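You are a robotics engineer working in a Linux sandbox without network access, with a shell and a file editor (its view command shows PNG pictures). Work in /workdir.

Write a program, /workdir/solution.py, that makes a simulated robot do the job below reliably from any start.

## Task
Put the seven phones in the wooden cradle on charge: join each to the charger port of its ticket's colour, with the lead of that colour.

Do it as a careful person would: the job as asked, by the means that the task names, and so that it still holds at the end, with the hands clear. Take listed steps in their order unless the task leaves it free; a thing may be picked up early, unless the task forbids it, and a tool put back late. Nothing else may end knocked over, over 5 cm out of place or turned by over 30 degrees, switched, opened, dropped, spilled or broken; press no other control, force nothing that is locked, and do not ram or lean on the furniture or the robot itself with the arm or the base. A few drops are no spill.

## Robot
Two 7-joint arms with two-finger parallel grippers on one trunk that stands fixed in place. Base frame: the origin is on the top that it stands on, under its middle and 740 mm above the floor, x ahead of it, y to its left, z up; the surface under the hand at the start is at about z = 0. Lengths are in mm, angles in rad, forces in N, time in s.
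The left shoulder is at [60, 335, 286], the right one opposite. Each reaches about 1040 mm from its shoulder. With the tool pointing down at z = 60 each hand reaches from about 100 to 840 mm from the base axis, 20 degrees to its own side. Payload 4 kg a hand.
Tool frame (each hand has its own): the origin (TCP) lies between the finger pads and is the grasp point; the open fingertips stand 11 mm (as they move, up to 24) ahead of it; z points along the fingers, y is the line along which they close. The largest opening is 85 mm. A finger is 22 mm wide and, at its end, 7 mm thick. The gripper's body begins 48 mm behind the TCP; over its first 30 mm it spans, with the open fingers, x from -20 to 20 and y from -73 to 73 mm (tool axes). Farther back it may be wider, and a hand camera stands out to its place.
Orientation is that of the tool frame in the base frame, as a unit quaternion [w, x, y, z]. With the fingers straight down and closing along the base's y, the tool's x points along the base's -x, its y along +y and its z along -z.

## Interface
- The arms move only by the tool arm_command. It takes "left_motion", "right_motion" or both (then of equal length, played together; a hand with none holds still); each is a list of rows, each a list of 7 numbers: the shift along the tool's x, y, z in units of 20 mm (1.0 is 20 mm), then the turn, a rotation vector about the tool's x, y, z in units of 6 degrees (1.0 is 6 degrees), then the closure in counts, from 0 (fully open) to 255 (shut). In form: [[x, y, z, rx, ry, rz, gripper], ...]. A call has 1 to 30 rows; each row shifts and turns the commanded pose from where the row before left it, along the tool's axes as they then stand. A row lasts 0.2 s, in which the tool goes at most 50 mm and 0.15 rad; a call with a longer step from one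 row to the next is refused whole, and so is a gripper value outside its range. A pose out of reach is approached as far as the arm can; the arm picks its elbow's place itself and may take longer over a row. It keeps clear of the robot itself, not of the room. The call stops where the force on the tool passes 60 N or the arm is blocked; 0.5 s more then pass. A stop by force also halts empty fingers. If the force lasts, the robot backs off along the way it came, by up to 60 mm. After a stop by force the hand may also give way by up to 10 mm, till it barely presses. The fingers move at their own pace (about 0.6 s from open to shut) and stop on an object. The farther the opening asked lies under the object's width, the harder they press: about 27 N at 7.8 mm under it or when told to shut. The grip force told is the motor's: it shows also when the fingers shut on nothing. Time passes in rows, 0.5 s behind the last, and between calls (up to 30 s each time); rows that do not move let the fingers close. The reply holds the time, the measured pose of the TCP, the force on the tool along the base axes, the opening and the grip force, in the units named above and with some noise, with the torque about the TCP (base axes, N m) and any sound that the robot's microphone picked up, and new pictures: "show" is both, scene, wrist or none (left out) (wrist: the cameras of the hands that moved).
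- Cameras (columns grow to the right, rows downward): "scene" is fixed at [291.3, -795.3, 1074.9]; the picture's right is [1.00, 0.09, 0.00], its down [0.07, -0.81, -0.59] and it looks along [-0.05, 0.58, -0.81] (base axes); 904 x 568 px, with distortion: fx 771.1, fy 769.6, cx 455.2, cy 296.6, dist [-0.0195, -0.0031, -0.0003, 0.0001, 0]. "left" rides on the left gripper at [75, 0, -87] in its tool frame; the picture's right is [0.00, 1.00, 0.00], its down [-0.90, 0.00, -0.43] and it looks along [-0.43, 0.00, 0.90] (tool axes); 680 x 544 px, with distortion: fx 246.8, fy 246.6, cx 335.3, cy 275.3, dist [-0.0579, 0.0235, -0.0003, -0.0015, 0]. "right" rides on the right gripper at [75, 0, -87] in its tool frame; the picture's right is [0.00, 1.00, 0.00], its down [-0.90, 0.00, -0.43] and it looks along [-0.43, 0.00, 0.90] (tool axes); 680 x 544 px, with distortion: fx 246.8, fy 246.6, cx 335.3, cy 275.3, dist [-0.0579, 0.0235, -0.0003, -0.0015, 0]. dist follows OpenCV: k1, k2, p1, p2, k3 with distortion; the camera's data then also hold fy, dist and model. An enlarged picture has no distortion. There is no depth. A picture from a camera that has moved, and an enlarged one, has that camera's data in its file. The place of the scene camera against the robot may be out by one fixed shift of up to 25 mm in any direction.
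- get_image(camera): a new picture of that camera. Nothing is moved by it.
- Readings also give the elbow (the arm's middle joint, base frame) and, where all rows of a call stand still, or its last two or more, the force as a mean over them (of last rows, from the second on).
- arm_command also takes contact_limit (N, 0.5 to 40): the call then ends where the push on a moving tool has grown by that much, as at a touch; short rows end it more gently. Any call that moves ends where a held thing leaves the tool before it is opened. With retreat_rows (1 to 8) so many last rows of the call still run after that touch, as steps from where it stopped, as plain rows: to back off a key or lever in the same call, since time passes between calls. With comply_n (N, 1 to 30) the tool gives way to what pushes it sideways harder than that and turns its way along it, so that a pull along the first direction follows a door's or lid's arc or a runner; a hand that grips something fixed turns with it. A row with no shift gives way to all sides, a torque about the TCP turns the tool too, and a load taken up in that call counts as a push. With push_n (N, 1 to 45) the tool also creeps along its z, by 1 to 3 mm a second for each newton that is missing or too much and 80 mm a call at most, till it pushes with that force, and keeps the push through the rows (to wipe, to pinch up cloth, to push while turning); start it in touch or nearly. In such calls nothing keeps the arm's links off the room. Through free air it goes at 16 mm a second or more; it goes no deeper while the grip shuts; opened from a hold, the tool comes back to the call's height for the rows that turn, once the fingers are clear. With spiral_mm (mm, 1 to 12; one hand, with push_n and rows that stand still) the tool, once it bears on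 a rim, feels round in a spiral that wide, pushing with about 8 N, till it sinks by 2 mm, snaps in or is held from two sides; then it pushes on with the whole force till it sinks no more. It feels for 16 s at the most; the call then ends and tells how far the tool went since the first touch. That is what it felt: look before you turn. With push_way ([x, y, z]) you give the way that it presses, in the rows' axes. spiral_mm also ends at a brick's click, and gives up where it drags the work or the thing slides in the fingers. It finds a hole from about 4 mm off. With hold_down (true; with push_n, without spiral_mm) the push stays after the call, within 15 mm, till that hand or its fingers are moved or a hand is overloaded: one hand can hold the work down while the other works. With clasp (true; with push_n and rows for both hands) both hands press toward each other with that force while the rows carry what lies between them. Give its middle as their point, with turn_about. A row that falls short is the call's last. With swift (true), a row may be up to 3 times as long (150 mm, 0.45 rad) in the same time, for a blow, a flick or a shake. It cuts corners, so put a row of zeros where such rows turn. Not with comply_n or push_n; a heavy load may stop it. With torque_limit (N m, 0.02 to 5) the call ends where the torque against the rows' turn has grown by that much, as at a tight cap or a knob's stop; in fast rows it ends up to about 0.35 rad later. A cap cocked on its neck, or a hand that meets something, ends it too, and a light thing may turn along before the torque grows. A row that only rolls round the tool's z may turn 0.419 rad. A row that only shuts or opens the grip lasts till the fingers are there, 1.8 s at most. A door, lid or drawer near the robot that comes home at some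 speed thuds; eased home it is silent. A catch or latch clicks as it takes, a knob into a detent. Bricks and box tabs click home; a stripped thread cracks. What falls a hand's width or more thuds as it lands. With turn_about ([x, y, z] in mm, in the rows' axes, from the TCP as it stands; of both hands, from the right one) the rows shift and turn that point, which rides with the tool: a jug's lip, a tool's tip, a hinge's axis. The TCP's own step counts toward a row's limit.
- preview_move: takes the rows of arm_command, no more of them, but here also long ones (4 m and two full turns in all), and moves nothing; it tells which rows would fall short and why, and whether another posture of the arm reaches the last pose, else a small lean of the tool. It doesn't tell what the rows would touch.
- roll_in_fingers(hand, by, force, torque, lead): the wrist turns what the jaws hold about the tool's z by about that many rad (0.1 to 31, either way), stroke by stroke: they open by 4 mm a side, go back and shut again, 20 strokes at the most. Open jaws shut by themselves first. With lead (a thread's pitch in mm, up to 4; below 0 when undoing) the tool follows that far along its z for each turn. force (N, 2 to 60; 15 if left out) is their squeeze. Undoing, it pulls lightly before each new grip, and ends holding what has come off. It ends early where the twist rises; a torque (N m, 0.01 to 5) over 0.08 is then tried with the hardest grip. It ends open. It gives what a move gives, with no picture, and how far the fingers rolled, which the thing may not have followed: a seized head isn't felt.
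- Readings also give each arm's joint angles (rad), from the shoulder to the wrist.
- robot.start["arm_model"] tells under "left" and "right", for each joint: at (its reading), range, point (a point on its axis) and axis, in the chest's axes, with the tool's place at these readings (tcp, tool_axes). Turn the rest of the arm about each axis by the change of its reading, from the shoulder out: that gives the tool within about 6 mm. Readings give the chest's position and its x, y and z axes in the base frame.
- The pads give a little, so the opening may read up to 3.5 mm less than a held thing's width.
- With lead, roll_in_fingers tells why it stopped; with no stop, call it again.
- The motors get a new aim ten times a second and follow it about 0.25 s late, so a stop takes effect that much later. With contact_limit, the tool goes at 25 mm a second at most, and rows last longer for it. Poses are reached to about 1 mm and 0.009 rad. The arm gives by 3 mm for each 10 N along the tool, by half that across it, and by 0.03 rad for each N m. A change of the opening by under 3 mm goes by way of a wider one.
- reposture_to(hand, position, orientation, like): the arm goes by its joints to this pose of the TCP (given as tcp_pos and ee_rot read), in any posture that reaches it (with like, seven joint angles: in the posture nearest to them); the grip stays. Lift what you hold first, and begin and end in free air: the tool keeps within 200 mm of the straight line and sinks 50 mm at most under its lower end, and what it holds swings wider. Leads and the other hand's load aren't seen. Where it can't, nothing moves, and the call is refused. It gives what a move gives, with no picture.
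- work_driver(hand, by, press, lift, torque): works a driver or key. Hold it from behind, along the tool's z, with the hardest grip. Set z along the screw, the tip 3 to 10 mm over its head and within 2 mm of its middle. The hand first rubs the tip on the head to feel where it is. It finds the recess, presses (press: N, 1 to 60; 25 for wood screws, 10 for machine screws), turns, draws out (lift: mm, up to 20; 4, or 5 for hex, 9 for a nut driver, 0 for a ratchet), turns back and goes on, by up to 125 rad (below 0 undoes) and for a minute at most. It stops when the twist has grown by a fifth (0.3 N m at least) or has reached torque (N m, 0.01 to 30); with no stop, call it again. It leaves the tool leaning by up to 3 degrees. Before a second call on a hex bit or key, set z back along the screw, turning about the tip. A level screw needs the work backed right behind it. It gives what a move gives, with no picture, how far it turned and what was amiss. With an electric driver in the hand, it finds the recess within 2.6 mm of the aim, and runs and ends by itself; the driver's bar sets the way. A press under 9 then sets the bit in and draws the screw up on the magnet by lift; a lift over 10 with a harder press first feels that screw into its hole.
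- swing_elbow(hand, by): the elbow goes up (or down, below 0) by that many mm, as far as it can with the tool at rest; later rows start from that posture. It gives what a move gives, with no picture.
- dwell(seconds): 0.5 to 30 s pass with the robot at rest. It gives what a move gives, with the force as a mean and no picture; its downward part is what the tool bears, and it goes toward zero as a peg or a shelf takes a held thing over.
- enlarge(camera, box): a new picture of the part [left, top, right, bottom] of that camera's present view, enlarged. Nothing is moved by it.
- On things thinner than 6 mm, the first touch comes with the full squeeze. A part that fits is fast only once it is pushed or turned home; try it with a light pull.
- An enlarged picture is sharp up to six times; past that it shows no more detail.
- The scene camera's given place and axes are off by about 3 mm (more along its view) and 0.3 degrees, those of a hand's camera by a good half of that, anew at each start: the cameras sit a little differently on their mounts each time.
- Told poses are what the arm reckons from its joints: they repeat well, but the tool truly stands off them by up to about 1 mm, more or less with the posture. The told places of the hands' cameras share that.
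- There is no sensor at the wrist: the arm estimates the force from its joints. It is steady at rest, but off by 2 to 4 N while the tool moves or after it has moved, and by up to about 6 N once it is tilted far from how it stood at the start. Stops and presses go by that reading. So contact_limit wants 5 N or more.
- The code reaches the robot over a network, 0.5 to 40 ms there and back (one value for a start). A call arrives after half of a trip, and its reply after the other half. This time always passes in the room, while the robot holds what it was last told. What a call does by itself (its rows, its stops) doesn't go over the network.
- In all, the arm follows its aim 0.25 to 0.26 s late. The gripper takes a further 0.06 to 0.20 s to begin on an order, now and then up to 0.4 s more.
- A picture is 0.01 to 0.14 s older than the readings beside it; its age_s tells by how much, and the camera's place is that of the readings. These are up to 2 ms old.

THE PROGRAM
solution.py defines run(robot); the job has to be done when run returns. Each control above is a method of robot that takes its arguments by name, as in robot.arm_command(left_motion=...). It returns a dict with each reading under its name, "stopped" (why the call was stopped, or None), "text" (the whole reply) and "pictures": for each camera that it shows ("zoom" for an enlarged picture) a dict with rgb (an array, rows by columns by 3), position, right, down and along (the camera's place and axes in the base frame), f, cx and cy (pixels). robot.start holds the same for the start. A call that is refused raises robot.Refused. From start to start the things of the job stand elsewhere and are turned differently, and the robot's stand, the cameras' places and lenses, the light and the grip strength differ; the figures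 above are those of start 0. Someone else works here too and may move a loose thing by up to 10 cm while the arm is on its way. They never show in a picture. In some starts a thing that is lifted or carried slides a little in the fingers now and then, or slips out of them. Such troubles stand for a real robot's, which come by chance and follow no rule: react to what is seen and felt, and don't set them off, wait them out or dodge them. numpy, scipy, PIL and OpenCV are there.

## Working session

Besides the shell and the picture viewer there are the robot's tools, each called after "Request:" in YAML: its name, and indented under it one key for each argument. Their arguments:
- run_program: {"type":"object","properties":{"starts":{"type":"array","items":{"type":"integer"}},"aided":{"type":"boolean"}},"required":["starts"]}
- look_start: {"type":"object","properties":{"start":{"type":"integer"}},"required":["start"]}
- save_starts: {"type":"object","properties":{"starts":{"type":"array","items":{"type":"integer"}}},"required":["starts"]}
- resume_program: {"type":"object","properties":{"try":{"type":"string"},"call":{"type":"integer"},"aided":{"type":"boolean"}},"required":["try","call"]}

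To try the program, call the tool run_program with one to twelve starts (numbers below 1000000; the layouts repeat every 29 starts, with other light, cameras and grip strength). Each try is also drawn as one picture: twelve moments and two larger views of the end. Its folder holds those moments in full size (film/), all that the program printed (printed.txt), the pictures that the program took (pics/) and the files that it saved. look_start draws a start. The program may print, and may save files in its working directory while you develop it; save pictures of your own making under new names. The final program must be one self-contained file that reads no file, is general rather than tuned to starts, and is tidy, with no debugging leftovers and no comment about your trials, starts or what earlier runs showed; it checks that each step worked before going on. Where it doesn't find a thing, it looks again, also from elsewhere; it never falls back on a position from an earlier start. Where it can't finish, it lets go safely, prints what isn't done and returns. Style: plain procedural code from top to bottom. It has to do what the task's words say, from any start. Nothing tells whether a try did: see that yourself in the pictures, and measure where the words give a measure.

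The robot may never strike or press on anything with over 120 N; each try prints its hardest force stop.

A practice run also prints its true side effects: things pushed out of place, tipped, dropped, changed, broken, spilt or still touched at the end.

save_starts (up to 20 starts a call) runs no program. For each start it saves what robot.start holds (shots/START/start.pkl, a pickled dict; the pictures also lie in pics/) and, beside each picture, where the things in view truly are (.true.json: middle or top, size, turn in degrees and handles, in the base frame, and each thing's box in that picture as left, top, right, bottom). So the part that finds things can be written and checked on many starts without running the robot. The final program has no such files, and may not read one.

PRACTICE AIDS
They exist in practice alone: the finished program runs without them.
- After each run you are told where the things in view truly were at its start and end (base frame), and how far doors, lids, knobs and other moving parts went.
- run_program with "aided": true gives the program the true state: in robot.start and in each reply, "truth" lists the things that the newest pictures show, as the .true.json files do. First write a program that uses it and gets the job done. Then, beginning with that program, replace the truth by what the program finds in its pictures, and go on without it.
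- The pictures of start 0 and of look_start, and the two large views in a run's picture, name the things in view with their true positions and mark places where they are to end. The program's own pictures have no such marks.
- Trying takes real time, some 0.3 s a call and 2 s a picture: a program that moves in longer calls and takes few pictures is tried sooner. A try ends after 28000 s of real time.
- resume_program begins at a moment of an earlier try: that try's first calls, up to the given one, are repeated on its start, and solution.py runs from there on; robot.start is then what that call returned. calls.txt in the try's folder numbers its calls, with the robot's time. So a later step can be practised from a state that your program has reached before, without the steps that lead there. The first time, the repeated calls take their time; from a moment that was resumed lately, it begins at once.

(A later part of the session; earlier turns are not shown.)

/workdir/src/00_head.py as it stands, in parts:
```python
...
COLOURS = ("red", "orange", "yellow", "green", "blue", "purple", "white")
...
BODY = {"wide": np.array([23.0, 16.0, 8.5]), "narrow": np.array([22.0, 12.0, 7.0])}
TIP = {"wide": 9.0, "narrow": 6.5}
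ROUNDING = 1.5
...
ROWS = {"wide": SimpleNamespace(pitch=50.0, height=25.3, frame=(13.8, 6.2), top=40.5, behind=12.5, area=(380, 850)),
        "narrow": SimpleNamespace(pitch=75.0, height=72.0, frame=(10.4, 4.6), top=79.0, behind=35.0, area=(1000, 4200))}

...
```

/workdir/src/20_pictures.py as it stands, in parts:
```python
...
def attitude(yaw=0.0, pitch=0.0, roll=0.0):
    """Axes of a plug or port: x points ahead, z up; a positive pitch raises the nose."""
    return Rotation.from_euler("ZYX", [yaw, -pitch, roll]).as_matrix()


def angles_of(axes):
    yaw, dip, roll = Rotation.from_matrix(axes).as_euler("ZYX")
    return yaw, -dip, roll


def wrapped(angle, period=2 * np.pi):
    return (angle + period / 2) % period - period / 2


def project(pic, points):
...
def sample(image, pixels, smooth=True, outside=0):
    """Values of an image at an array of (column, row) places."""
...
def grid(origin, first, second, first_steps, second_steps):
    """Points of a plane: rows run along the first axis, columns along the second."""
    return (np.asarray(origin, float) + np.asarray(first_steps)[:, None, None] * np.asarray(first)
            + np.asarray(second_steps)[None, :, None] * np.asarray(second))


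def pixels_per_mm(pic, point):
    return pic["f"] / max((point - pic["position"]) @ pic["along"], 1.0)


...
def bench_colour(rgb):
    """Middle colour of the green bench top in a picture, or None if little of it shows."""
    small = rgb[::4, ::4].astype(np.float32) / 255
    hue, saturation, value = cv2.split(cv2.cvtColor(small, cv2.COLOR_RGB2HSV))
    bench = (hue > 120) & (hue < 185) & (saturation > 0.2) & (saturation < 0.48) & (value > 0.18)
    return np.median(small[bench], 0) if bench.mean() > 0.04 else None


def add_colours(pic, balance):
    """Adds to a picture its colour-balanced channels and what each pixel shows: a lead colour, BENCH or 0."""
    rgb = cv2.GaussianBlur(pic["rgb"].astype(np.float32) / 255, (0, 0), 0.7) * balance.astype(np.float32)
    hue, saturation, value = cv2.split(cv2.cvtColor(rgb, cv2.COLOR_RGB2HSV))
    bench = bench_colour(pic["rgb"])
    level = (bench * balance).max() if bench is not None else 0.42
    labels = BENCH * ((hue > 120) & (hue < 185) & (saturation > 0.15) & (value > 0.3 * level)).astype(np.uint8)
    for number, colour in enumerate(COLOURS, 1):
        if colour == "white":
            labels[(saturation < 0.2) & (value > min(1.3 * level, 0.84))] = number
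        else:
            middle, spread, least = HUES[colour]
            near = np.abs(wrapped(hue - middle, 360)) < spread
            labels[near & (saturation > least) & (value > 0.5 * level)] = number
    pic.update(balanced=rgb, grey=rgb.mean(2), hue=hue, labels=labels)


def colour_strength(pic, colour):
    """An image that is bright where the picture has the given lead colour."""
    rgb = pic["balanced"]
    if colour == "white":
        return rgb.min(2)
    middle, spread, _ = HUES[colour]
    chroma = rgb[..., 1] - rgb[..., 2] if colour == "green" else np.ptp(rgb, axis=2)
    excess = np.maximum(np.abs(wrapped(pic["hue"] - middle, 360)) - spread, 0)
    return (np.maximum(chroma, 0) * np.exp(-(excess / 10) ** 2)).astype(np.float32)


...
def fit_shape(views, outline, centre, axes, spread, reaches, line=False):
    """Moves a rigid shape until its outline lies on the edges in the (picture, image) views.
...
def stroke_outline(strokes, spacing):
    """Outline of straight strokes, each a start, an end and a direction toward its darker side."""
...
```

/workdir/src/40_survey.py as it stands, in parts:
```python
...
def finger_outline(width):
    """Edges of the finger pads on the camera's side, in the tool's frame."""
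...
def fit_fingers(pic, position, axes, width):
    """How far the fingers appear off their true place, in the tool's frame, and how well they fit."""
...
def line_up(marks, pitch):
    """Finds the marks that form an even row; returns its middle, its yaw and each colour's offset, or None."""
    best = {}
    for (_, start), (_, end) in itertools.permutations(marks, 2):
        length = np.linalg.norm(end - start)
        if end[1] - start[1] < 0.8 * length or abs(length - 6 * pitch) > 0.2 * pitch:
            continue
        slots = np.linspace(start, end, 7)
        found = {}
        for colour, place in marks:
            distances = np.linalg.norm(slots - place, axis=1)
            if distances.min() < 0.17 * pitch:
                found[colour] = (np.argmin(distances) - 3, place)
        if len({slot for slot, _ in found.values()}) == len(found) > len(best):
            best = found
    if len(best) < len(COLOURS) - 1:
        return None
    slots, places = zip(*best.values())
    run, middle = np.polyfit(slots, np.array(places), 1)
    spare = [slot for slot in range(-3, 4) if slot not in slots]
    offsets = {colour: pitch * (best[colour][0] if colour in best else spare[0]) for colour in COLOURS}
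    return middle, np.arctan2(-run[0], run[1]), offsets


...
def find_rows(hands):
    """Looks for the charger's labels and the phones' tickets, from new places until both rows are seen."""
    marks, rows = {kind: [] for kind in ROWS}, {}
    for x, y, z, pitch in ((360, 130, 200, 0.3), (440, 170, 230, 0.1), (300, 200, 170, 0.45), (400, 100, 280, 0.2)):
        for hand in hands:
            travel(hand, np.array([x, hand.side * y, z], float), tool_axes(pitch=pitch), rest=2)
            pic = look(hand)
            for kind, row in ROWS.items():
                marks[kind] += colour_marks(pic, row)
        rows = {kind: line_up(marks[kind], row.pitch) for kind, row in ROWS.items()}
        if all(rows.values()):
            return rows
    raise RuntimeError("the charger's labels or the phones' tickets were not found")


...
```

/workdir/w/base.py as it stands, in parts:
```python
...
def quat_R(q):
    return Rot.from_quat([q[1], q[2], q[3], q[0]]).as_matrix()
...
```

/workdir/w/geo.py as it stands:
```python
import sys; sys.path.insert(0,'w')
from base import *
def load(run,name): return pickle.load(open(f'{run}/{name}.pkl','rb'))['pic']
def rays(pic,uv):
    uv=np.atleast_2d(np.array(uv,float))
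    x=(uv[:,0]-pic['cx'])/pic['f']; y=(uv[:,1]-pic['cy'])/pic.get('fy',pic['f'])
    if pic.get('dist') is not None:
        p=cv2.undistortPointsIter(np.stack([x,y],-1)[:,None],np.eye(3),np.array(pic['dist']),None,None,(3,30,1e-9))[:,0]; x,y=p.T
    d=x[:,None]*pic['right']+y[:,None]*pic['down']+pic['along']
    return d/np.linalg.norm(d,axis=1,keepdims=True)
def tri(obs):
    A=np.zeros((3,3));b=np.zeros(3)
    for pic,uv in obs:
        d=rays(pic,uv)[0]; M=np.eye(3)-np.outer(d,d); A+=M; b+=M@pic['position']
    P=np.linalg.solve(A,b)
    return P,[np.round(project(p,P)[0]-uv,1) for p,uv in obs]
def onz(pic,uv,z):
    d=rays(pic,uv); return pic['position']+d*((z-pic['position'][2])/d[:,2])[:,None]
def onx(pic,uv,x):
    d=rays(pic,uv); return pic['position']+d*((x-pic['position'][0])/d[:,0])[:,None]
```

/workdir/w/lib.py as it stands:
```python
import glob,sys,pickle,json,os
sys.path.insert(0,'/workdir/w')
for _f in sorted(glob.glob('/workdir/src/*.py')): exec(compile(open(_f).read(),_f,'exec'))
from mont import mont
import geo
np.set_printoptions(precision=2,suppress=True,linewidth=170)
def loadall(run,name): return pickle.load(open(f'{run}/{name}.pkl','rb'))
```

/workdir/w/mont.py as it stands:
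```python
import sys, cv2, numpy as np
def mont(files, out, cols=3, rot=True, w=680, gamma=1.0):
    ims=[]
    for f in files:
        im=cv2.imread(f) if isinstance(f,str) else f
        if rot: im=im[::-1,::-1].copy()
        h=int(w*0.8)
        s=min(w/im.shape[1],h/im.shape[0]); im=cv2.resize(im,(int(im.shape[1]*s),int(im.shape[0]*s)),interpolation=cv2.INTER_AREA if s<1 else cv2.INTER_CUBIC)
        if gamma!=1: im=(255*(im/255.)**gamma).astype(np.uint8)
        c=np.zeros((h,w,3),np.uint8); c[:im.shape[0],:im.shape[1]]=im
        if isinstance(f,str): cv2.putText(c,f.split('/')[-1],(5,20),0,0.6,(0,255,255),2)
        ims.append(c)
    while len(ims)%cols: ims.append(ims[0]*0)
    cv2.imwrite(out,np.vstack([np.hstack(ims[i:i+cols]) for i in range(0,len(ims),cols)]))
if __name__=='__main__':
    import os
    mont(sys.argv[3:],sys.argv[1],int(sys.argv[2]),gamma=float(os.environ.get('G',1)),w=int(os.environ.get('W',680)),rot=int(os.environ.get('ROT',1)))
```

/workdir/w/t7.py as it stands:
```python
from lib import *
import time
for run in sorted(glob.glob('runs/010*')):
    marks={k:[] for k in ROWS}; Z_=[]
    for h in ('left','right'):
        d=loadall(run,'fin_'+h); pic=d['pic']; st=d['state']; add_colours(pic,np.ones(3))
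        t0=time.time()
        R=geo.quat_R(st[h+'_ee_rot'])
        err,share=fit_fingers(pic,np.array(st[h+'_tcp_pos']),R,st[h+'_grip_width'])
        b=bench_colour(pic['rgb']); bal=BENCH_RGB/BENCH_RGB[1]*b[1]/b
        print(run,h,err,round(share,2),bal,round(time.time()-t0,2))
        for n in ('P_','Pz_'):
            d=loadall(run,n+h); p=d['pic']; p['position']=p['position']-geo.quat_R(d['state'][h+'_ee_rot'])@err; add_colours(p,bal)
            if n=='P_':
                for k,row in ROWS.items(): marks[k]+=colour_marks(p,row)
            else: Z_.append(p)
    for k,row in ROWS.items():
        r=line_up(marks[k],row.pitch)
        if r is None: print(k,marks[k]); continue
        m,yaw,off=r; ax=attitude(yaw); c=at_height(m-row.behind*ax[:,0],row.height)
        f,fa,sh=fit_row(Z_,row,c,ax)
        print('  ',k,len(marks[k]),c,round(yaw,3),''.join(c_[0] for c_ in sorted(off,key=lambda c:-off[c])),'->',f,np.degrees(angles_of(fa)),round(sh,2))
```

```bash
cd /workdir; cat >> w/lib.py <<'E'
PAL=np.array([[0,0,0],[0,0,255],[0,140,255],[0,255,255],[0,220,0],[255,60,0],[220,0,160],[255,255,255],[60,70,50]],np.uint8)
def labimg(p): return PAL[p['labels']]
_cal={}
def calpic(run,name,h):
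    if (run,h) not in _cal:
        d=loadall(run,'fin_'+h); pic=d['pic']; st=d['state']; add_colours(pic,np.ones(3))
        err,share=fit_fingers(pic,np.array(st[h+'_tcp_pos']),geo.quat_R(st[h+'_ee_rot']),st[h+'_grip_width'])
        b=bench_colour(pic['rgb']); _cal[run,h]=err,BENCH_RGB/BENCH_RGB[1]*b[1]/b
    err,bal=_cal[run,h]
    d=loadall(run,name); p=d['pic']; p['position']=p['position']-geo.quat_R(d['state'][h+'_ee_rot'])@err; add_colours(p,bal)
    return p
E
python3 - <<'E'
import sys; sys.path.insert(0,'w')
from lib import *
L=[]
for run,n,h in [('010_start0','P_','right'),('010_start36','Pz_','right'),('010_start67','Pz_','right'),('010_start51','Pz_','left')]:
    p=calpic('runs/'+run,n+h,h); L+=[p['rgb'][...,::-1],labimg(p)]
mont(L,'w/m.png',4,w=480)
for run in sorted(glob.glob('runs/010*')):
  for h in ('right','left'):
    p=calpic(run,'P_'+h,h)
    cy={'0':-20,'36':-70,'40':30,'44':-20,'51':-70,'67':-20}[run.split('start')[1]]; cx=350 if run[-2:] in('51','67') else 400
    hsv=cv2.cvtColor(p['balanced'],cv2.COLOR_RGB2HSV)
    print(run[-7:],h,'lab',sample(hsv,project(p,[[cx+13,cy-150,40.5]]))[0],'tick',sample(hsv,project(p,[[cx+90,cy-75,79]]))[0],'purple',sample(hsv,project(p,[[cx+90,cy-150,79]]))[0],'red',sample(hsv,project(p,[[cx+90,cy+75,79]]))[0],'mat',sample(hsv,project(p,[[cx-20,cy-100,0],[cx,cy-215,0]])).ravel())
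E
```

```text
_start0 right lab [128.07   0.48   0.64] tick [129.08   0.46   0.65] purple [272.49   0.41   0.66] red [1.93 0.58 0.72] mat [147.33   0.29   0.33 147.92   0.31   0.44]
_start0 left lab [129.05   0.44   0.59] tick [130.25   0.48   0.57] purple [270.81   0.4    0.61] red [0.09 0.52 0.67] mat [152.04   0.3    0.28   0.     0.     0.  ]
start36 right lab [127.66   0.57   0.69] tick [128.61   0.4    0.81] purple [275.52   0.47   0.81] red [0.86 0.49 0.93] mat [143.66   0.28   0.28 146.63   0.29   0.41]
start36 left lab [0. 0. 0.] tick [131.09   0.42   0.58] purple [270.96   0.41   0.73] red [0.72 0.53 0.68] mat [167.93   0.06   0.57   0.     0.     0.  ]
start40 right lab [128.52   0.55   0.6 ] tick [128.95   0.59   0.66] purple [273.77   0.52   0.67] red [3.37 0.72 0.72] mat [119.63   0.05   0.65 147.68   0.33   0.43]
start40 left lab [128.5    0.54   0.65] tick [129.35   0.58   0.72] purple [273.32   0.5    0.76] red [1.97 0.65 0.8 ] mat [124.48   0.05   0.57 148.02   0.34   0.47]
start44 right lab [127.48   0.59   0.77] tick [130.77   0.21   0.99] purple [278.64   0.35   0.99] red [3.75 0.7  1.  ] mat [144.06   0.19   0.32 144.02   0.3    0.45]
start44 left lab [128.21   0.57   0.7 ] tick [129.1    0.62   0.84] purple [275.72   0.56   0.87] red [2.74 0.71 1.  ] mat [141.88   0.28   0.25   0.     0.     0.  ]
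start51 right lab [129.37   0.54   0.7 ] tick [132.31   0.51   0.8 ] purple [272.09   0.46   0.78] red [1.38 0.61 0.88] mat [102.15   0.06   0.79 145.89   0.33   0.47]
start51 left lab [0. 0. 0.] tick [133.79   0.5    0.76] purple [0. 0. 0.] red [359.83   0.56   0.86] mat [0. 0. 0. 0. 0. 0.]
start67 right lab [129.32   0.55   0.62] tick [129.07   0.5    0.65] purple [270.96   0.43   0.69] red [2.88 0.72 0.7 ] mat [152.49   0.31   0.27 151.53   0.33   0.43]
start67 left lab [0. 0. 0.] tick [131.3    0.42   0.63] purple [269.24   0.37   0.65] red [23.01  0.53  0.7 ] mat [271.27   0.53   0.5    0.     0.     0.  ]
```

View /workdir/w/m.png

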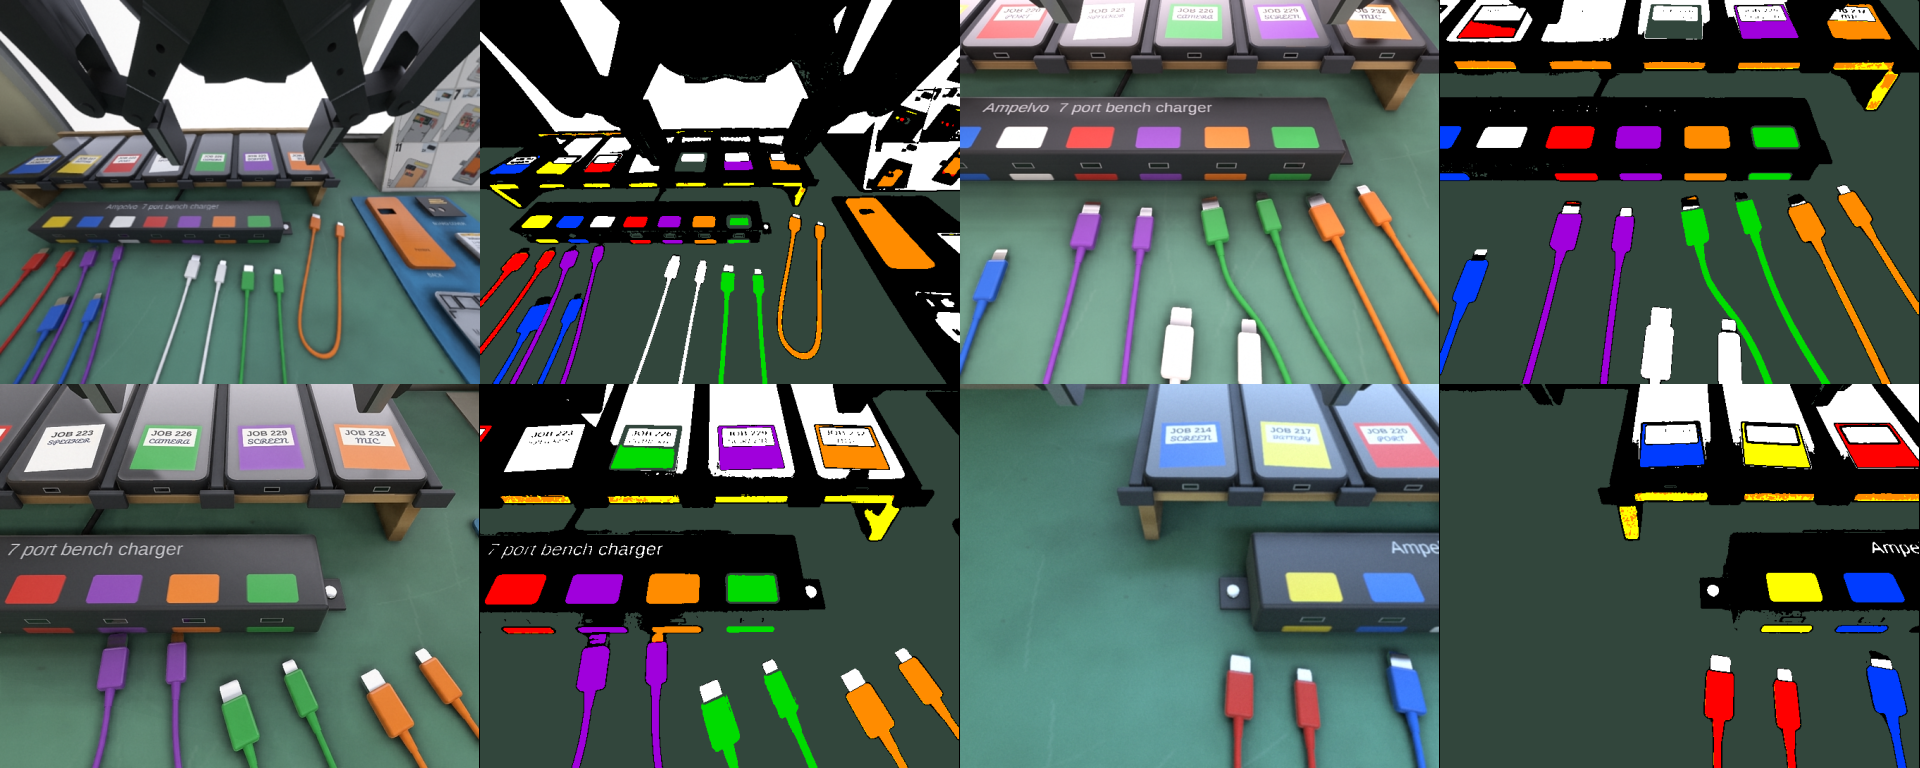

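```bash
cd /workdir; python3 - <<'E'
s=open('src/20_pictures.py').read()
s=s.replace('''            near = np.abs(wrapped(hue - middle, 360)) < spread
            labels[near & (saturation > least) & (value > 0.5 * level)] = number
''','''            near = np.abs(wrapped(hue - middle, 360)) < spread
            vivid = (saturation > least) | (chroma(rgb, colour) > 0.42 * level)
            labels[near & vivid & (value > 0.4 * level)] = number
''')
s=s.replace('''def add_colours''','''def chroma(rgb, colour):
    return rgb[..., 1] - rgb[..., 2] if colour == "green" else np.ptp(rgb, axis=2)


def add_colours''')
s=s.replace('''    chroma = rgb[..., 1] - rgb[..., 2] if colour == "green" else np.ptp(rgb, axis=2)
    excess''','''    excess''')
s=s.replace('''    return (np.maximum(chroma, 0) * np.exp(-(excess / 10) ** 2)).astype(np.float32)''','''    return (np.sqrt(np.maximum(chroma(rgb, colour), 0) * np.exp(-(excess / 10) ** 2) + 0.03)).astype(np.float32)''')
s=s.replace('''        return rgb.min(2)''','''        return np.sqrt(rgb.min(2) + 0.03)''')
open('src/20_pictures.py','w').write(s)
s=open('src/00_head.py').read()
s=s.replace("behind=35.0, area=(1000, 4200)","behind=25.0, area=(900, 3000)")
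open('src/00_head.py','w').write(s)
s=open('src/40_survey.py').read()
s=s.replace('''        for colour, place in marks:
            distances = np.linalg.norm(slots - place, axis=1)
            if distances.min() < 0.17 * pitch:
                found[colour] = (np.argmin(distances) - 3, place)
        if len({slot for slot, _ in found.values()}) == len(found) > len(best):
            best = found
''','''        for colour, place in sorted(marks, key=lambda mark: mark[0] == "white"):
            distances = np.linalg.norm(slots - place, axis=1)
            slot = np.argmin(distances) - 3
            if distances.min() < 0.15 * pitch and slot not in [taken for taken, _ in found.values()]:
                found.setdefault(colour, (slot, place))
        best = max(best, found, key=len)
''')
s=s.replace("((360, 130, 200, 0.3), (440, 170, 230, 0.1),","((420, 140, 220, 0.1), (480, 170, 230, 0.0),")
open('src/40_survey.py','w').write(s)
E
cat > src/50_plugs.py <<'E'


# ---------------------------------------------------------------- finding plugs

def body_outline(kind):
    """Outline of a plug's rounded body, without the stretch where the cable leaves it."""
    inner = BODY[kind] / 2 - ROUNDING

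    def outline(pic, centre, axes):
        eye, strokes = (pic["position"] - centre) @ axes, []
        for k, si, sj in itertools.product(range(3), (-1, 1), (-1, 1)):
            i, j = (k + 1) % 3, (k + 2) % 3
            if (si * eye[i] > inner[i]) != (sj * eye[j] > inner[j]):
                run, middle = np.eye(3)[k], np.zeros(3)
                middle[[i, j]] = si * inner[i], sj * inner[j]
                side = np.cross(run, middle - eye)
                side *= np.sign(side @ middle) / np.linalg.norm(side)
                middle += ROUNDING * side
                strokes.append((middle - (inner[k] - 0.5) * run, middle + (inner[k] - 0.5) * run, side))
                strokes += strokes[-1:] * (k == 1)
        points, normals = stroke_outline(strokes, 0.7)(pic, centre, axes)
        pixels = project(pic, centre + points @ axes.T)
        tail = project(pic, centre - (BODY[kind][0] / 2 + np.arange(1, 12))[:, None] * axes[:, 0])
        free = np.linalg.norm(pixels[:, None] - tail, axis=2).min(1) > 3.3 * pixels_per_mm(pic, centre)
        return points[free], normals[free]
    return outline


def plug_pattern(kind):
    """Points of a plug's middle plane, with weights: above zero where its colour must show, below where not."""
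    half_length, half_width = BODY[kind][:2] / 2
    parts = [(np.linspace(2 - half_length, half_length - 2, 7), np.linspace(1.5 - half_width, half_width - 1.5, 5), 0.75),
             (-half_length - np.arange(2, 19, 2), [0], 0.25),
             (np.linspace(3 - half_length, half_length - 3, 5), [-half_width - 2.5, half_width + 2.5], -0.35),
             (-half_length - np.array([3.5, 6, 9]), [-6, 6], -0.3),
             (half_length + TIP[kind] + np.array([4, 7]), [-3, 0, 3], -0.1),
             (half_length + np.array([2.5, 5]), [0.5 - half_width - 1, half_width + 0.5], -0.1)]
    points = [list(itertools.product(xs, ys)) for xs, ys, _ in parts]
    weights = [np.full(len(p), part[2] / len(p)) for p, part in zip(points, parts)]
    return np.concatenate(points), np.concatenate(weights)


def plugs_in_plane(pics, colour, points):
    """Guesses at plugs in a level grid of points 1 mm apart, from where all pictures show the colour."""
    number = COLOURS.index(colour) + 1
    mask = np.uint8(np.all([sample(pic["labels"], project(pic, points), smooth=False) == number for pic in pics], 0))
    thickness = cv2.distanceTransform(mask, cv2.DIST_L2, 5)
    count, blobs = cv2.connectedComponents(np.uint8(thickness > 4))
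    yaws, image, guesses = np.radians(np.arange(-180, 180, 6)), mask.astype(np.float32), []
    turns = np.array([attitude(yaw)[:2, :2] for yaw in yaws])
    for blob in range(1, count):
        middles = np.argwhere(blobs == blob)
        if len(middles) > 900:
            continue
        for kind in BODY:
            pattern, weights = plug_pattern(kind)
            places = middles[:, None, None] + pattern @ turns.transpose(0, 2, 1)
            scores = sample(image, places[..., ::-1]) @ weights
            for _ in range(2):
                m, t = np.unravel_index(np.argmax(scores), scores.shape)
                guesses.append(SimpleNamespace(colour=colour, kind=kind, centre=points[tuple(middles[m])],
                                               axes=attitude(yaws[t]), score=scores[m, t]))
                scores[np.linalg.norm(middles - middles[m], axis=1) < 9] = 0
    return guesses


def distinct(guesses, least):
    """The best guess at each place, best first."""
    kept = []
    for guess in sorted(guesses, key=lambda g: -g.score):
        if guess.score > least and all(np.linalg.norm(guess.centre[:2] - k.centre[:2]) > 9 for k in kept):
            kept.append(guess)
    return kept


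def fit_plug(pics, guess):
    """Fits both kinds of body near a guess and returns the plug that fits best."""
    views = [(pic, colour_strength(pic, guess.colour)) for pic in pics]
    fits = []
    for kind, roll in itertools.product(BODY, (0, -1.2, 1.2)):
        centre, axes, share = fit_shape(views, body_outline(kind), guess.centre, guess.axes @ attitude(roll=roll),
                                        [3, 3, 4, 0.3, 0.2, 0.15], [3, 2, 1.2, 0.8, 0.6])
        fits.append(SimpleNamespace(colour=guess.colour, kind=kind, centre=centre, axes=axes,
                                    score=share - 0.06 * abs(roll)))
    return max(fits, key=lambda fit: fit.score)
E
cat > w/t8.py <<'E'
from lib import *
import time
def truth(start):
    f=glob.glob(f'shots/{start%29}/pics/*scene*.true.json')[0]; t=json.load(open(f))
    return t
t=truth(0); print(type(t), str(t)[:700])
E
python3 w/t8.py;  python3 w/t7.py | grep -v '^runs' | cut -c1-200
```

```text
<class 'dict'> {'time_s': 0.0, 'things': [{'name': 'blue charging lead', 'centre': [214.0, 42.0, 3.0], 'corners': [[148.0, 47.0, 2.0], [153.0, 16.0, 3.0], [292.0, 34.0, 5.0], [286.0, 73.0, 4.0]], 'top_z': 5.0, 'box': [418, 254, 504, 278]}, {'name': 'blue wide plug', 'centre': [305.0, 76.0, 4.0], 'size': [16.0, 8.0, 41.0], 'yaw': -81.0, 'tilt': 90, 'foot_top_z': [0.0, 9.0], 'box': [502, 249, 525, 260]}, {'name': 'blue narrow plug', 'centre': [310.0, 37.0, 4.0], 'size': [12.0, 7.0, 38.0], 'yaw': -81.0, 'tilt': 88, 'foot_top_z': [0.0, 8.0], 'box': [504, 269, 526, 276]}, {'name': 'yellow charging lead', 'centre': [223.0, 264.0, 2.0], 'corners': [[160.0, 285.0, 2.0], [277.0, 207.0, 4.0], [298.0, 241.0, 4.0], [1
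   wide 19 [401.93 -20.46  25.3 ] 0.003 ybwrpog -> [400.5  -20.23  24.3 ] [ 0.1  -0.   -0.01] 0.81
   narrow 15 [470.29 -19.48  72.  ] 0.002 byrwgpo -> [470.54 -20.12  71.76] [ 0.23 -0.   -0.01] 0.49
   wide 18 [403.5  -73.94  25.3 ] -0.005 ybwrpog -> [400.13 -70.03  26.56] [-0.22 -0.    0.01] 0.68
   narrow 14 [473.67 -71.43  72.  ] -0.016 byrwgpo -> [473.6  -73.29  72.03] [-0.73 -0.   -0.01] 0.32
   wide 22 [402.07  28.27  25.3 ] 0.001 ybwrpog -> [399.64  29.6   26.12] [ 0.05 -0.   -0.  ] 0.9
   narrow 17 [471.14  28.06  72.  ] 0.003 byrwgpo -> [470.38  29.2   72.44] [ 0.07 -0.    0.01] 0.57
   wide 16 [399.79 -21.27  25.3 ] -0.001 ybwrpog -> [398.48 -20.33  25.69] [ 0.39 -0.   -0.01] 0.7
   narrow 12 [467.33 -19.99  72.  ] 0.006 byrwgpo -> [468.28 -20.38  72.76] [ 0.38 -0.   -0.  ] 0.5
   wide 15 [351.64 -71.41  25.3 ] -0.001 ybwrpog -> [349.81 -70.18  25.69] [-0.05 -0.    0.06] 0.85
   narrow 15 [420.33 -70.96  72.  ] -0.001 byrwgpo -> [419.66 -69.29  72.72] [-0.09  0.    0.02] 0.54
   wide 20 [352.5  -21.85  25.3 ] -0.001 ybwrpog -> [349.7  -19.9   26.62] [-0.16 -0.    0.07] 0.66
   narrow 13 [421.5  -21.35  72.  ] 0.0 byrwgpo -> [420.02 -19.56  72.65] [-0.16 -0.    0.01] 0.48
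```

```bash
cd /workdir; cat >> w/lib.py <<'E'
def truth_plugs(start):
    out={}
    for f in glob.glob(f'/workdir/shots/{start%29}/pics/*.true.json'):
        for t in json.load(open(f))['things']:
            if t['name'].endswith('plug'):
                c,k,_=t['name'].split(); out[c,k]=t
    return out
def draw_plug(im,pic,p,col=(255,0,255)):
    pts,n=body_outline(p.kind)(pic,p.centre,p.axes)
    for u,v in project(pic,p.centre+pts@p.axes.T): cv2.circle(im,(int(round(u*4)),int(round(v*4))),3,col,-1,cv2.LINE_AA,2)
def bgr(p): return p['rgb'][...,::-1].copy()
E
cat > w/t8.py <<'E'
from lib import *
import time
E=[]
for run in sorted(glob.glob('runs/010*')):
    T=truth_plugs(int(run.split('start')[1]))
    for h in ('left','right'):
        pics=[calpic(run,n+h,h) for n in ('Az_','Bz_')]
        for c in COLOURS:
            t0=time.time()
            G=distinct(plugs_in_plane(pics,c,grid(4*Z,X,Y,np.arange(150,450.),np.arange(-400,450.))),0.5)
            for g in G:
                p=fit_plug(pics,g); t=T.get((c,p.kind)); e=''
                if t:
                    cen=p.centre+p.axes[:,0]*TIP[p.kind]/2
                    d=cen-t['centre']; dy=wrapped(np.degrees(angles_of(p.axes)[0])-t['yaw']-90,360); e=f'{d} {dy:.1f}'; E.append([*d,dy])
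                print(run[-7:],h[0],c,g.kind,'%.2f'%g.score,p.kind,'%.2f'%p.score,p.centre,np.degrees(angles_of(p.axes)).round(),e)
E=np.array(E); print(np.median(E,0),E.std(0))
E
python3 w/t8.py
```

```text
_start0 l red wide 0.98 wide 0.48 [370.14 156.15   3.63] [4. 1. 1.] [ 4.62  0.48 -0.3 ] 0.2
_start0 l red narrow 0.96 narrow 0.38 [372.24 116.6    3.36] [6. 1. 3.] [ 3.47  0.94 -0.57] 2.0
_start0 l red wide 0.72 wide 0.28 [359.19 155.37   3.67] [ 4. -0.  3.] [-6.32 -0.32 -0.37] 0.0
_start0 l yellow narrow 1.00 narrow 0.57 [294.17 196.98   2.98] [-31.   0.  10.] [ 3.96 -2.69 -1.  ] 1.1
_start0 l yellow wide 1.00 wide 0.88 [314.56 231.36   3.31] [-32.   1.  -2.] [ 3.39 -2.01 -0.65] 0.3
_start0 l yellow wide 0.62 wide 0.33 [307.05 235.87   3.5 ] [-30.  -2.  -3.] [-4.07  2.59 -0.68] 1.6
_start0 l purple wide 0.75 narrow 0.29 [372.    82.66   3.68] [ 12.  -2. -10.] 
_start0 r green narrow 1.00 narrow 0.49 [ 341.94 -193.2     4.61] [-3.  3.  6.] [ 5.19 -0.35  0.79] 2.4
_start0 r green wide 1.00 wide 0.64 [ 344.94 -153.22    4.84] [-5.  2. -1.] [ 4.42 -0.62  0.96] -0.1
_start0 r green wide 0.83 narrow 0.26 [ 336.39 -150.39    4.19] [-2.  1.  3.] [-0.37 42.49  0.22] 2.9
_start0 r green narrow 0.80 narrow 0.28 [ 332.56 -191.99    3.7 ] [-4.  5.  2.] [-4.21  0.77  0.01] 0.8
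_start0 r white narrow 1.00 narrow 0.50 [ 354.29 -116.69    4.02] [-8.  3.  1.] [ 4.51 -1.12  0.17] 0.3
_start0 r white narrow 1.00 wide 0.62 [364.05 -77.77   4.66] [-8.  1. -7.] [ 8.5  -1.4   0.78] -0.1
_start0 r white wide 0.79 narrow 0.34 [354.96 -74.81   2.23] [-5. -4.  3.] [ 5.18 40.9  -2.01] 2.8
_start0 r white narrow 0.78 wide 0.39 [ 346.07 -117.23    5.4 ] [-8.  2. 73.] [ -9.48 -40.89   1.58] -0.4
_start0 r white wide 0.59 narrow 0.30 [ 364.99 -118.09    4.1 ] [-7.  0.  0.] [15.21 -2.5   0.1 ] 0.7
start36 l red narrow 0.67 wide 0.52 [343.49  76.43  10.74] [-16.  -1.   6.] [ 3.82 -0.81  5.66] 2.0
start36 l yellow narrow 1.00 narrow 0.40 [355.28 155.22   8.45] [37.  5. -3.] [4.88 3.15 4.75] -0.3
start36 l yellow narrow 0.99 wide 0.54 [330.04 187.67  11.05] [36. -1. -4.] [2.69 3.31 6.98] -0.1
start36 l yellow narrow 0.77 narrow 0.23 [349.2  150.2    4.24] [37. -2. 80.] [-1.2  -1.86  0.14] -0.2
start36 l yellow narrow 0.73 narrow 0.28 [326.66 182.91  -0.77] [37.  1. -1.] [-23.76  30.89  -4.7 ] 0.5
start36 r green wide 1.00 wide 0.51 [ 363.76 -161.44    3.68] [ 9. -5.  3.] [ 4.2   0.24 -0.68] -2.4
start36 r green narrow 0.97 narrow 0.43 [ 371.13 -200.82    3.01] [11. -0. -3.] [ 3.32 -0.22 -0.99] -0.3
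start36 r green wide 0.76 wide 0.34 [ 355.82 -162.96    3.85] [11. -1.  2.] [-3.77 -1.07 -0.22] 0.4
start36 r blue narrow 0.54 narrow 0.25 [337.89 -16.62   2.86] [ 1. -1. -8.] [12.13  0.46 -1.18] 0.4
start36 r purple narrow 1.00 narrow 0.71 [ 359.75 -110.81    3.79] [-2.  1. -1.] 
start36 r purple wide 1.00 wide 0.55 [361.31 -70.74   4.28] [-2. -1. -2.] 
start36 r purple narrow 0.78 narrow 0.32 [ 350.14 -110.51    3.67] [-1.  0. -1.] 
start36 r white narrow 1.00 wide 0.49 [ 291.39 -178.05    2.99] [-1.  7. 36.] [  0.86 -40.1   -0.48] 4.3
start36 r white narrow 1.00 wide 0.57 [ 294.71 -137.9     3.95] [-5.  1.  2.] [ 4.19 -0.3   0.  ] -0.0
start40 l red narrow 1.00 narrow 0.71 [353.53 175.42   3.94] [-16.   1.   4.] [ 4.65 -1.48  0.02] -0.1
start40 l red wide 1.00 wide 0.66 [360.68 215.13   4.61] [-16.  -2.  -2.] [ 4.   -1.12 -0.52] -0.2
start40 l red narrow 0.79 narrow 0.36 [344.98 178.05   3.87] [-18.   1.   7.] [-3.92  1.07 -0.09] -1.5
start40 l red wide 0.72 wide 0.28 [350.87 218.05   4.67] [-17.  -0.  -3.] [-5.82  1.77 -0.33] -0.5
start40 l yellow narrow 1.00 narrow 0.46 [360.14 263.57   3.23] [ 2.  3. -4.] [ 5.38 -0.31 -0.58] -1.9
start40 l yellow narrow 0.77 narrow 0.29 [349.28 262.65   1.8 ] [  6.  -4. -28.] [-5.49 -1.03 -2.41] 1.7
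start40 l blue wide 1.00 wide 0.66 [347.61 120.04   4.55] [ 2. -1. -2.] [4.11 0.17 0.47] -0.4
start40 l blue narrow 0.94 narrow 0.50 [350.11  80.     3.03] [2. 1. 7.] [ 5.36  0.14 -0.92] 0.4
start40 r orange wide 1.00 wide 0.62 [ 363.01 -195.93    3.8 ] [-37.   0.  -1.] 
start40 r orange wide 0.74 narrow 0.30 [ 355.97 -188.24    3.92] [-35.  -1.   8.] 
start40 r green wide 1.00 wide 0.60 [ 365.63 -100.81    4.43] [-23.  -4.  -6.] [ 3.78 -1.53 -0.89] 0.5
start40 r green narrow 1.00 narrow 0.52 [365.39 -53.16   5.29] [19. -5. 10.] [ 3.45  0.88 -0.01] -0.2
start40 r green narrow 0.84 narrow 0.29 [358.69 -55.34   5.54] [17. -1.  3.] [-3.2  -1.39  0.5 ] -2.0
start40 r green wide 0.76 wide 0.30 [355.09 -96.8    3.45] [-20.   8.  -4.] [-6.73  2.65 -0.96] 2.6
start40 r white narrow 1.00 narrow 0.76 [365.71 -69.03   3.64] [ 1. -1.  3.] [ 3.96  0.03 -0.39] 0.2
start40 r white narrow 1.00 wide 0.76 [365.01 -27.39   3.9 ] [ 2. -5.  1.] [ 4.49 -0.25 -0.52] 0.8
start44 l red narrow 1.00 narrow 0.49 [367.   170.06   3.07] [17. -1. -3.] [ 2.12  1.   -0.99] 0.8
start44 l red wide 1.00 wide 0.62 [356.51 208.59   3.89] [16.  1. -3.] [ 2.83  0.84 -0.03] 0.2
start44 l red narrow 0.83 narrow 0.30 [359.53 167.75   3.14] [17.  0. -4.] [-5.36 -1.3  -0.84] 1.0
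start44 l red wide 0.79 wide 0.33 [350.14 206.74   4.02] [17.  1. -6.] [-3.55 -0.98  0.12] 0.6
start44 l yellow narrow 1.00 narrow 0.42 [273.24 184.9    4.32] [-7. -0.  9.] [ 2.47 -0.48  0.31] 0.1
start44 l yellow wide 1.00 wide 0.61 [278.72 224.55   4.51] [-6. -2. -1.] [ 3.19 -0.96  0.37] 0.6
start44 l yellow wide 0.74 narrow 0.17 [263.13 186.06   4.08] [-9.  0.  0.] [-7.66  0.56  0.1 ] -1.8
start44 l blue narrow 0.86 wide 0.25 [369.77  76.66   3.49] [-26.  -3.   2.] [-3.19  0.68 -0.77] -1.1
start44 r green wide 1.00 wide 0.68 [ 360.32 -130.53    5.17] [ 8.  0. -0.] [3.77 0.13 1.18] 0.4
start44 r green narrow 1.00 narrow 0.58 [ 365.01 -170.36    4.82] [ 7. -1. 10.] [3.24 0.05 0.78] -0.7
start44 r green narrow 0.81 narrow 0.36 [ 356.35 -171.29    4.87] [10.  1. -5.] [-5.45 -0.72  0.91] 2.2
start44 r green wide 0.75 wide 0.37 [ 350.16 -132.37    4.8 ] [11.  2.  0.] [-6.43 -1.52  0.97] 2.9
start44 r purple narrow 1.00 narrow 0.61 [346.83 -44.68   4.44] [ 1.  1. -6.] 
start44 r white narrow 1.00 wide 0.55 [283.38 -72.05   5.26] [16. -1. -3.] [3.71 1.18 1.21] -0.2
start44 r white narrow 0.98 narrow 0.54 [ 294.46 -110.36    5.1 ] [16. -1. -5.] [4.59 0.52 1.06] -0.4
start51 l red wide 1.00 wide 0.67 [314.48 126.84   4.27] [-7.  0.  0.] [ 4.95 -0.68  0.29] 0.5
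start51 l red narrow 0.82 narrow 0.47 [310.51  87.05   2.99] [-6.  1.  9.] [ 5.74 -1.31 -0.95] 0.6
start51 l yellow wide 1.00 wide 0.61 [230.97 171.69   3.98] [13.  0.  3.] [5.35 0.73 0.01] 0.4
start51 l yellow narrow 1.00 wide 0.46 [240.36 131.41   0.69] [12. -3. 39.] [ 14.75 -39.62  -3.53] -0.6
start51 l yellow narrow 0.76 wide 0.31 [230.12 128.21   1.58] [13.  0. 21.] [  4.5  -42.79  -2.41] -0.2
start51 l yellow wide 0.71 narrow 0.30 [220.09 171.45   4.91] [14. -7.  7.] [-15.78  39.23   0.5 ] 1.0
start51 r purple wide 1.00 wide 0.66 [295.83 -50.03   3.64] [ -1.   2. -10.] 
start51 r purple narrow 1.00 narrow 0.76 [296.06 -90.31   3.49] [ 0. -0. -1.] 
start51 r purple narrow 0.69 narrow 0.32 [303.12 -90.36   3.4 ] [-0.  1. -0.] 
start51 r white narrow 1.00 narrow 0.60 [ 330.24 -163.82    3.69] [21.  0.  7.] [ 4.27  1.35 -0.3 ] 0.2
start51 r white narrow 0.98 wide 0.69 [ 315.38 -126.6     3.97] [21. -0. -0.] [ 4.59  1.01 -0.06] -0.1
start51 r white narrow 0.64 wide 0.33 [ 306.65 -129.94    3.82] [21.  2. -0.] [-4.15 -2.33 -0.03] -0.0
start67 l red wide 1.00 wide 0.89 [310.25 143.1    3.66] [ 4.  0. -0.] [ 5.75 -0.6  -0.33] 0.7
start67 l red narrow 1.00 narrow 0.56 [313.68 106.53   2.57] [1. 3. 8.] [ 5.93 -0.44 -1.24] 2.5
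start67 l red narrow 0.77 narrow 0.25 [304.8  107.06   3.64] [-1.  1.  0.] [-2.96  0.01 -0.29] 1.1
start67 l red wide 0.74 narrow 0.28 [301.07 144.37   3.57] [ 7. -2. -6.] [-6.7  37.78 -0.53] 9.2
start67 l yellow narrow 1.00 narrow 0.53 [248.08 190.34   1.55] [22. -1.  2.] [ 5.1   1.54 -2.49] -0.2
start67 l yellow wide 1.00 wide 0.66 [239.53 225.59   3.16] [20. -1. -9.] [ 4.75  1.13 -0.9 ] 0.0
start67 l yellow wide 0.73 wide 0.33 [231.06 222.56   3.34] [19. -0. -8.] [-3.68 -1.96 -0.69] -0.9
start67 r green wide 1.00 wide 0.68 [ 300.74 -149.42    3.82] [20. -3. -6.] [ 3.96  1.15 -0.39] -0.7
start67 r green narrow 0.93 narrow 0.49 [ 315.23 -185.89    4.04] [20. -3. -7.] [ 4.28  2.2  -0.13] -1.4
start67 r green wide 0.73 wide 0.34 [ 290.65 -152.76    3.84] [17.  2.  6.] [-6.06 -2.44  0.03] -3.9
start67 r green narrow 0.67 narrow 0.24 [ 306.02 -189.58    4.03] [179.  -5. -63.] [-11.22  -2.55  -0.25] 158.4
start67 r purple narrow 1.00 narrow 0.76 [ 331.63 -108.29    3.77] [5. 1. 1.] 
start67 r purple wide 0.97 wide 0.68 [328.27 -68.47   4.37] [ 5. -3. -3.] 
start67 r purple narrow 0.74 wide 0.37 [ 320.95 -107.51    5.3 ] [  5.   0. -74.] 
start67 r purple narrow 0.71 narrow 0.41 [343.1  -66.66   4.11] [-5. -6. -8.] 
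start67 r purple wide 0.70 wide 0.34 [323.93 -70.66   1.45] [ -2.  -3. -68.] 
start67 r white narrow 1.00 narrow 0.50 [ 235.34 -113.99    5.72] [-29.   1.  45.] [ 4.19 -2.56  1.8 ] 0.1
start67 r white narrow 0.96 wide 0.72 [254.66 -78.41   3.94] [-29.   0.  -0.] [ 3.59 -1.59 -0.04] 0.0
[ 3.65 -0.27 -0.17  0.18] [ 6.26 13.67  1.58 18.08]
```

```bash
cd /workdir; python3 - <<'E'
import sys; sys.path.insert(0,'w')
from lib import *
L=[]
for run,h in [('010_start36','left'),('010_start36','right')]:
    d=loadall('runs/'+run,'fin_'+h); pic=d['pic']; st=d['state']; add_colours(pic,np.ones(3))
    R=geo.quat_R(st[h+'_ee_rot']); t=np.array(st[h+'_tcp_pos']); w=st[h+'_grip_width']
    err,share=fit_fingers(pic,t,R,w)
    im=bgr(pic); pts,n=finger_outline(w)(pic,t,R)
    for u,v in project(pic,t+(pts+err)@R.T): cv2.circle(im,(int(u),int(v)),1,(255,0,255),-1)
    L.append(im)
p=calpic('runs/010_start44','Bz_left','left'); q=calpic('runs/010_start44','Az_left','left')
G=distinct(plugs_in_plane([p,q],'yellow',grid(4*Z,X,Y,np.arange(150,450.),np.arange(-400,450.))),0.9)
for pic in (p,q):
    u,v=project(pic,G[0].centre/2+G[1].centre/2); 
    s=colour_strength(pic,'yellow'); im=bgr(pic); im2=cv2.cvtColor(np.uint8(np.clip(s*255,0,255)),cv2.COLOR_GRAY2BGR)
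    for I in (im,im2):
        I=cv2.resize(cv2.getRectSubPix(I,(170,136),(u,v)),None,fx=4,fy=4,interpolation=cv2.INTER_CUBIC)
        for g in G:
            f=fit_plug([p,q],g); pts,n=body_outline(f.kind)(pic,f.centre,f.axes)
            for a,b in (project(pic,f.centre+pts@f.axes.T)-[u,v])*4+[339.5,271.5]: cv2.circle(I,(int(round(a)),int(round(b))),1,(255,0,255),-1)
        L.append(I)
mont(L,'w/m.png',3,w=640)
E
```

```text
(no output)
```

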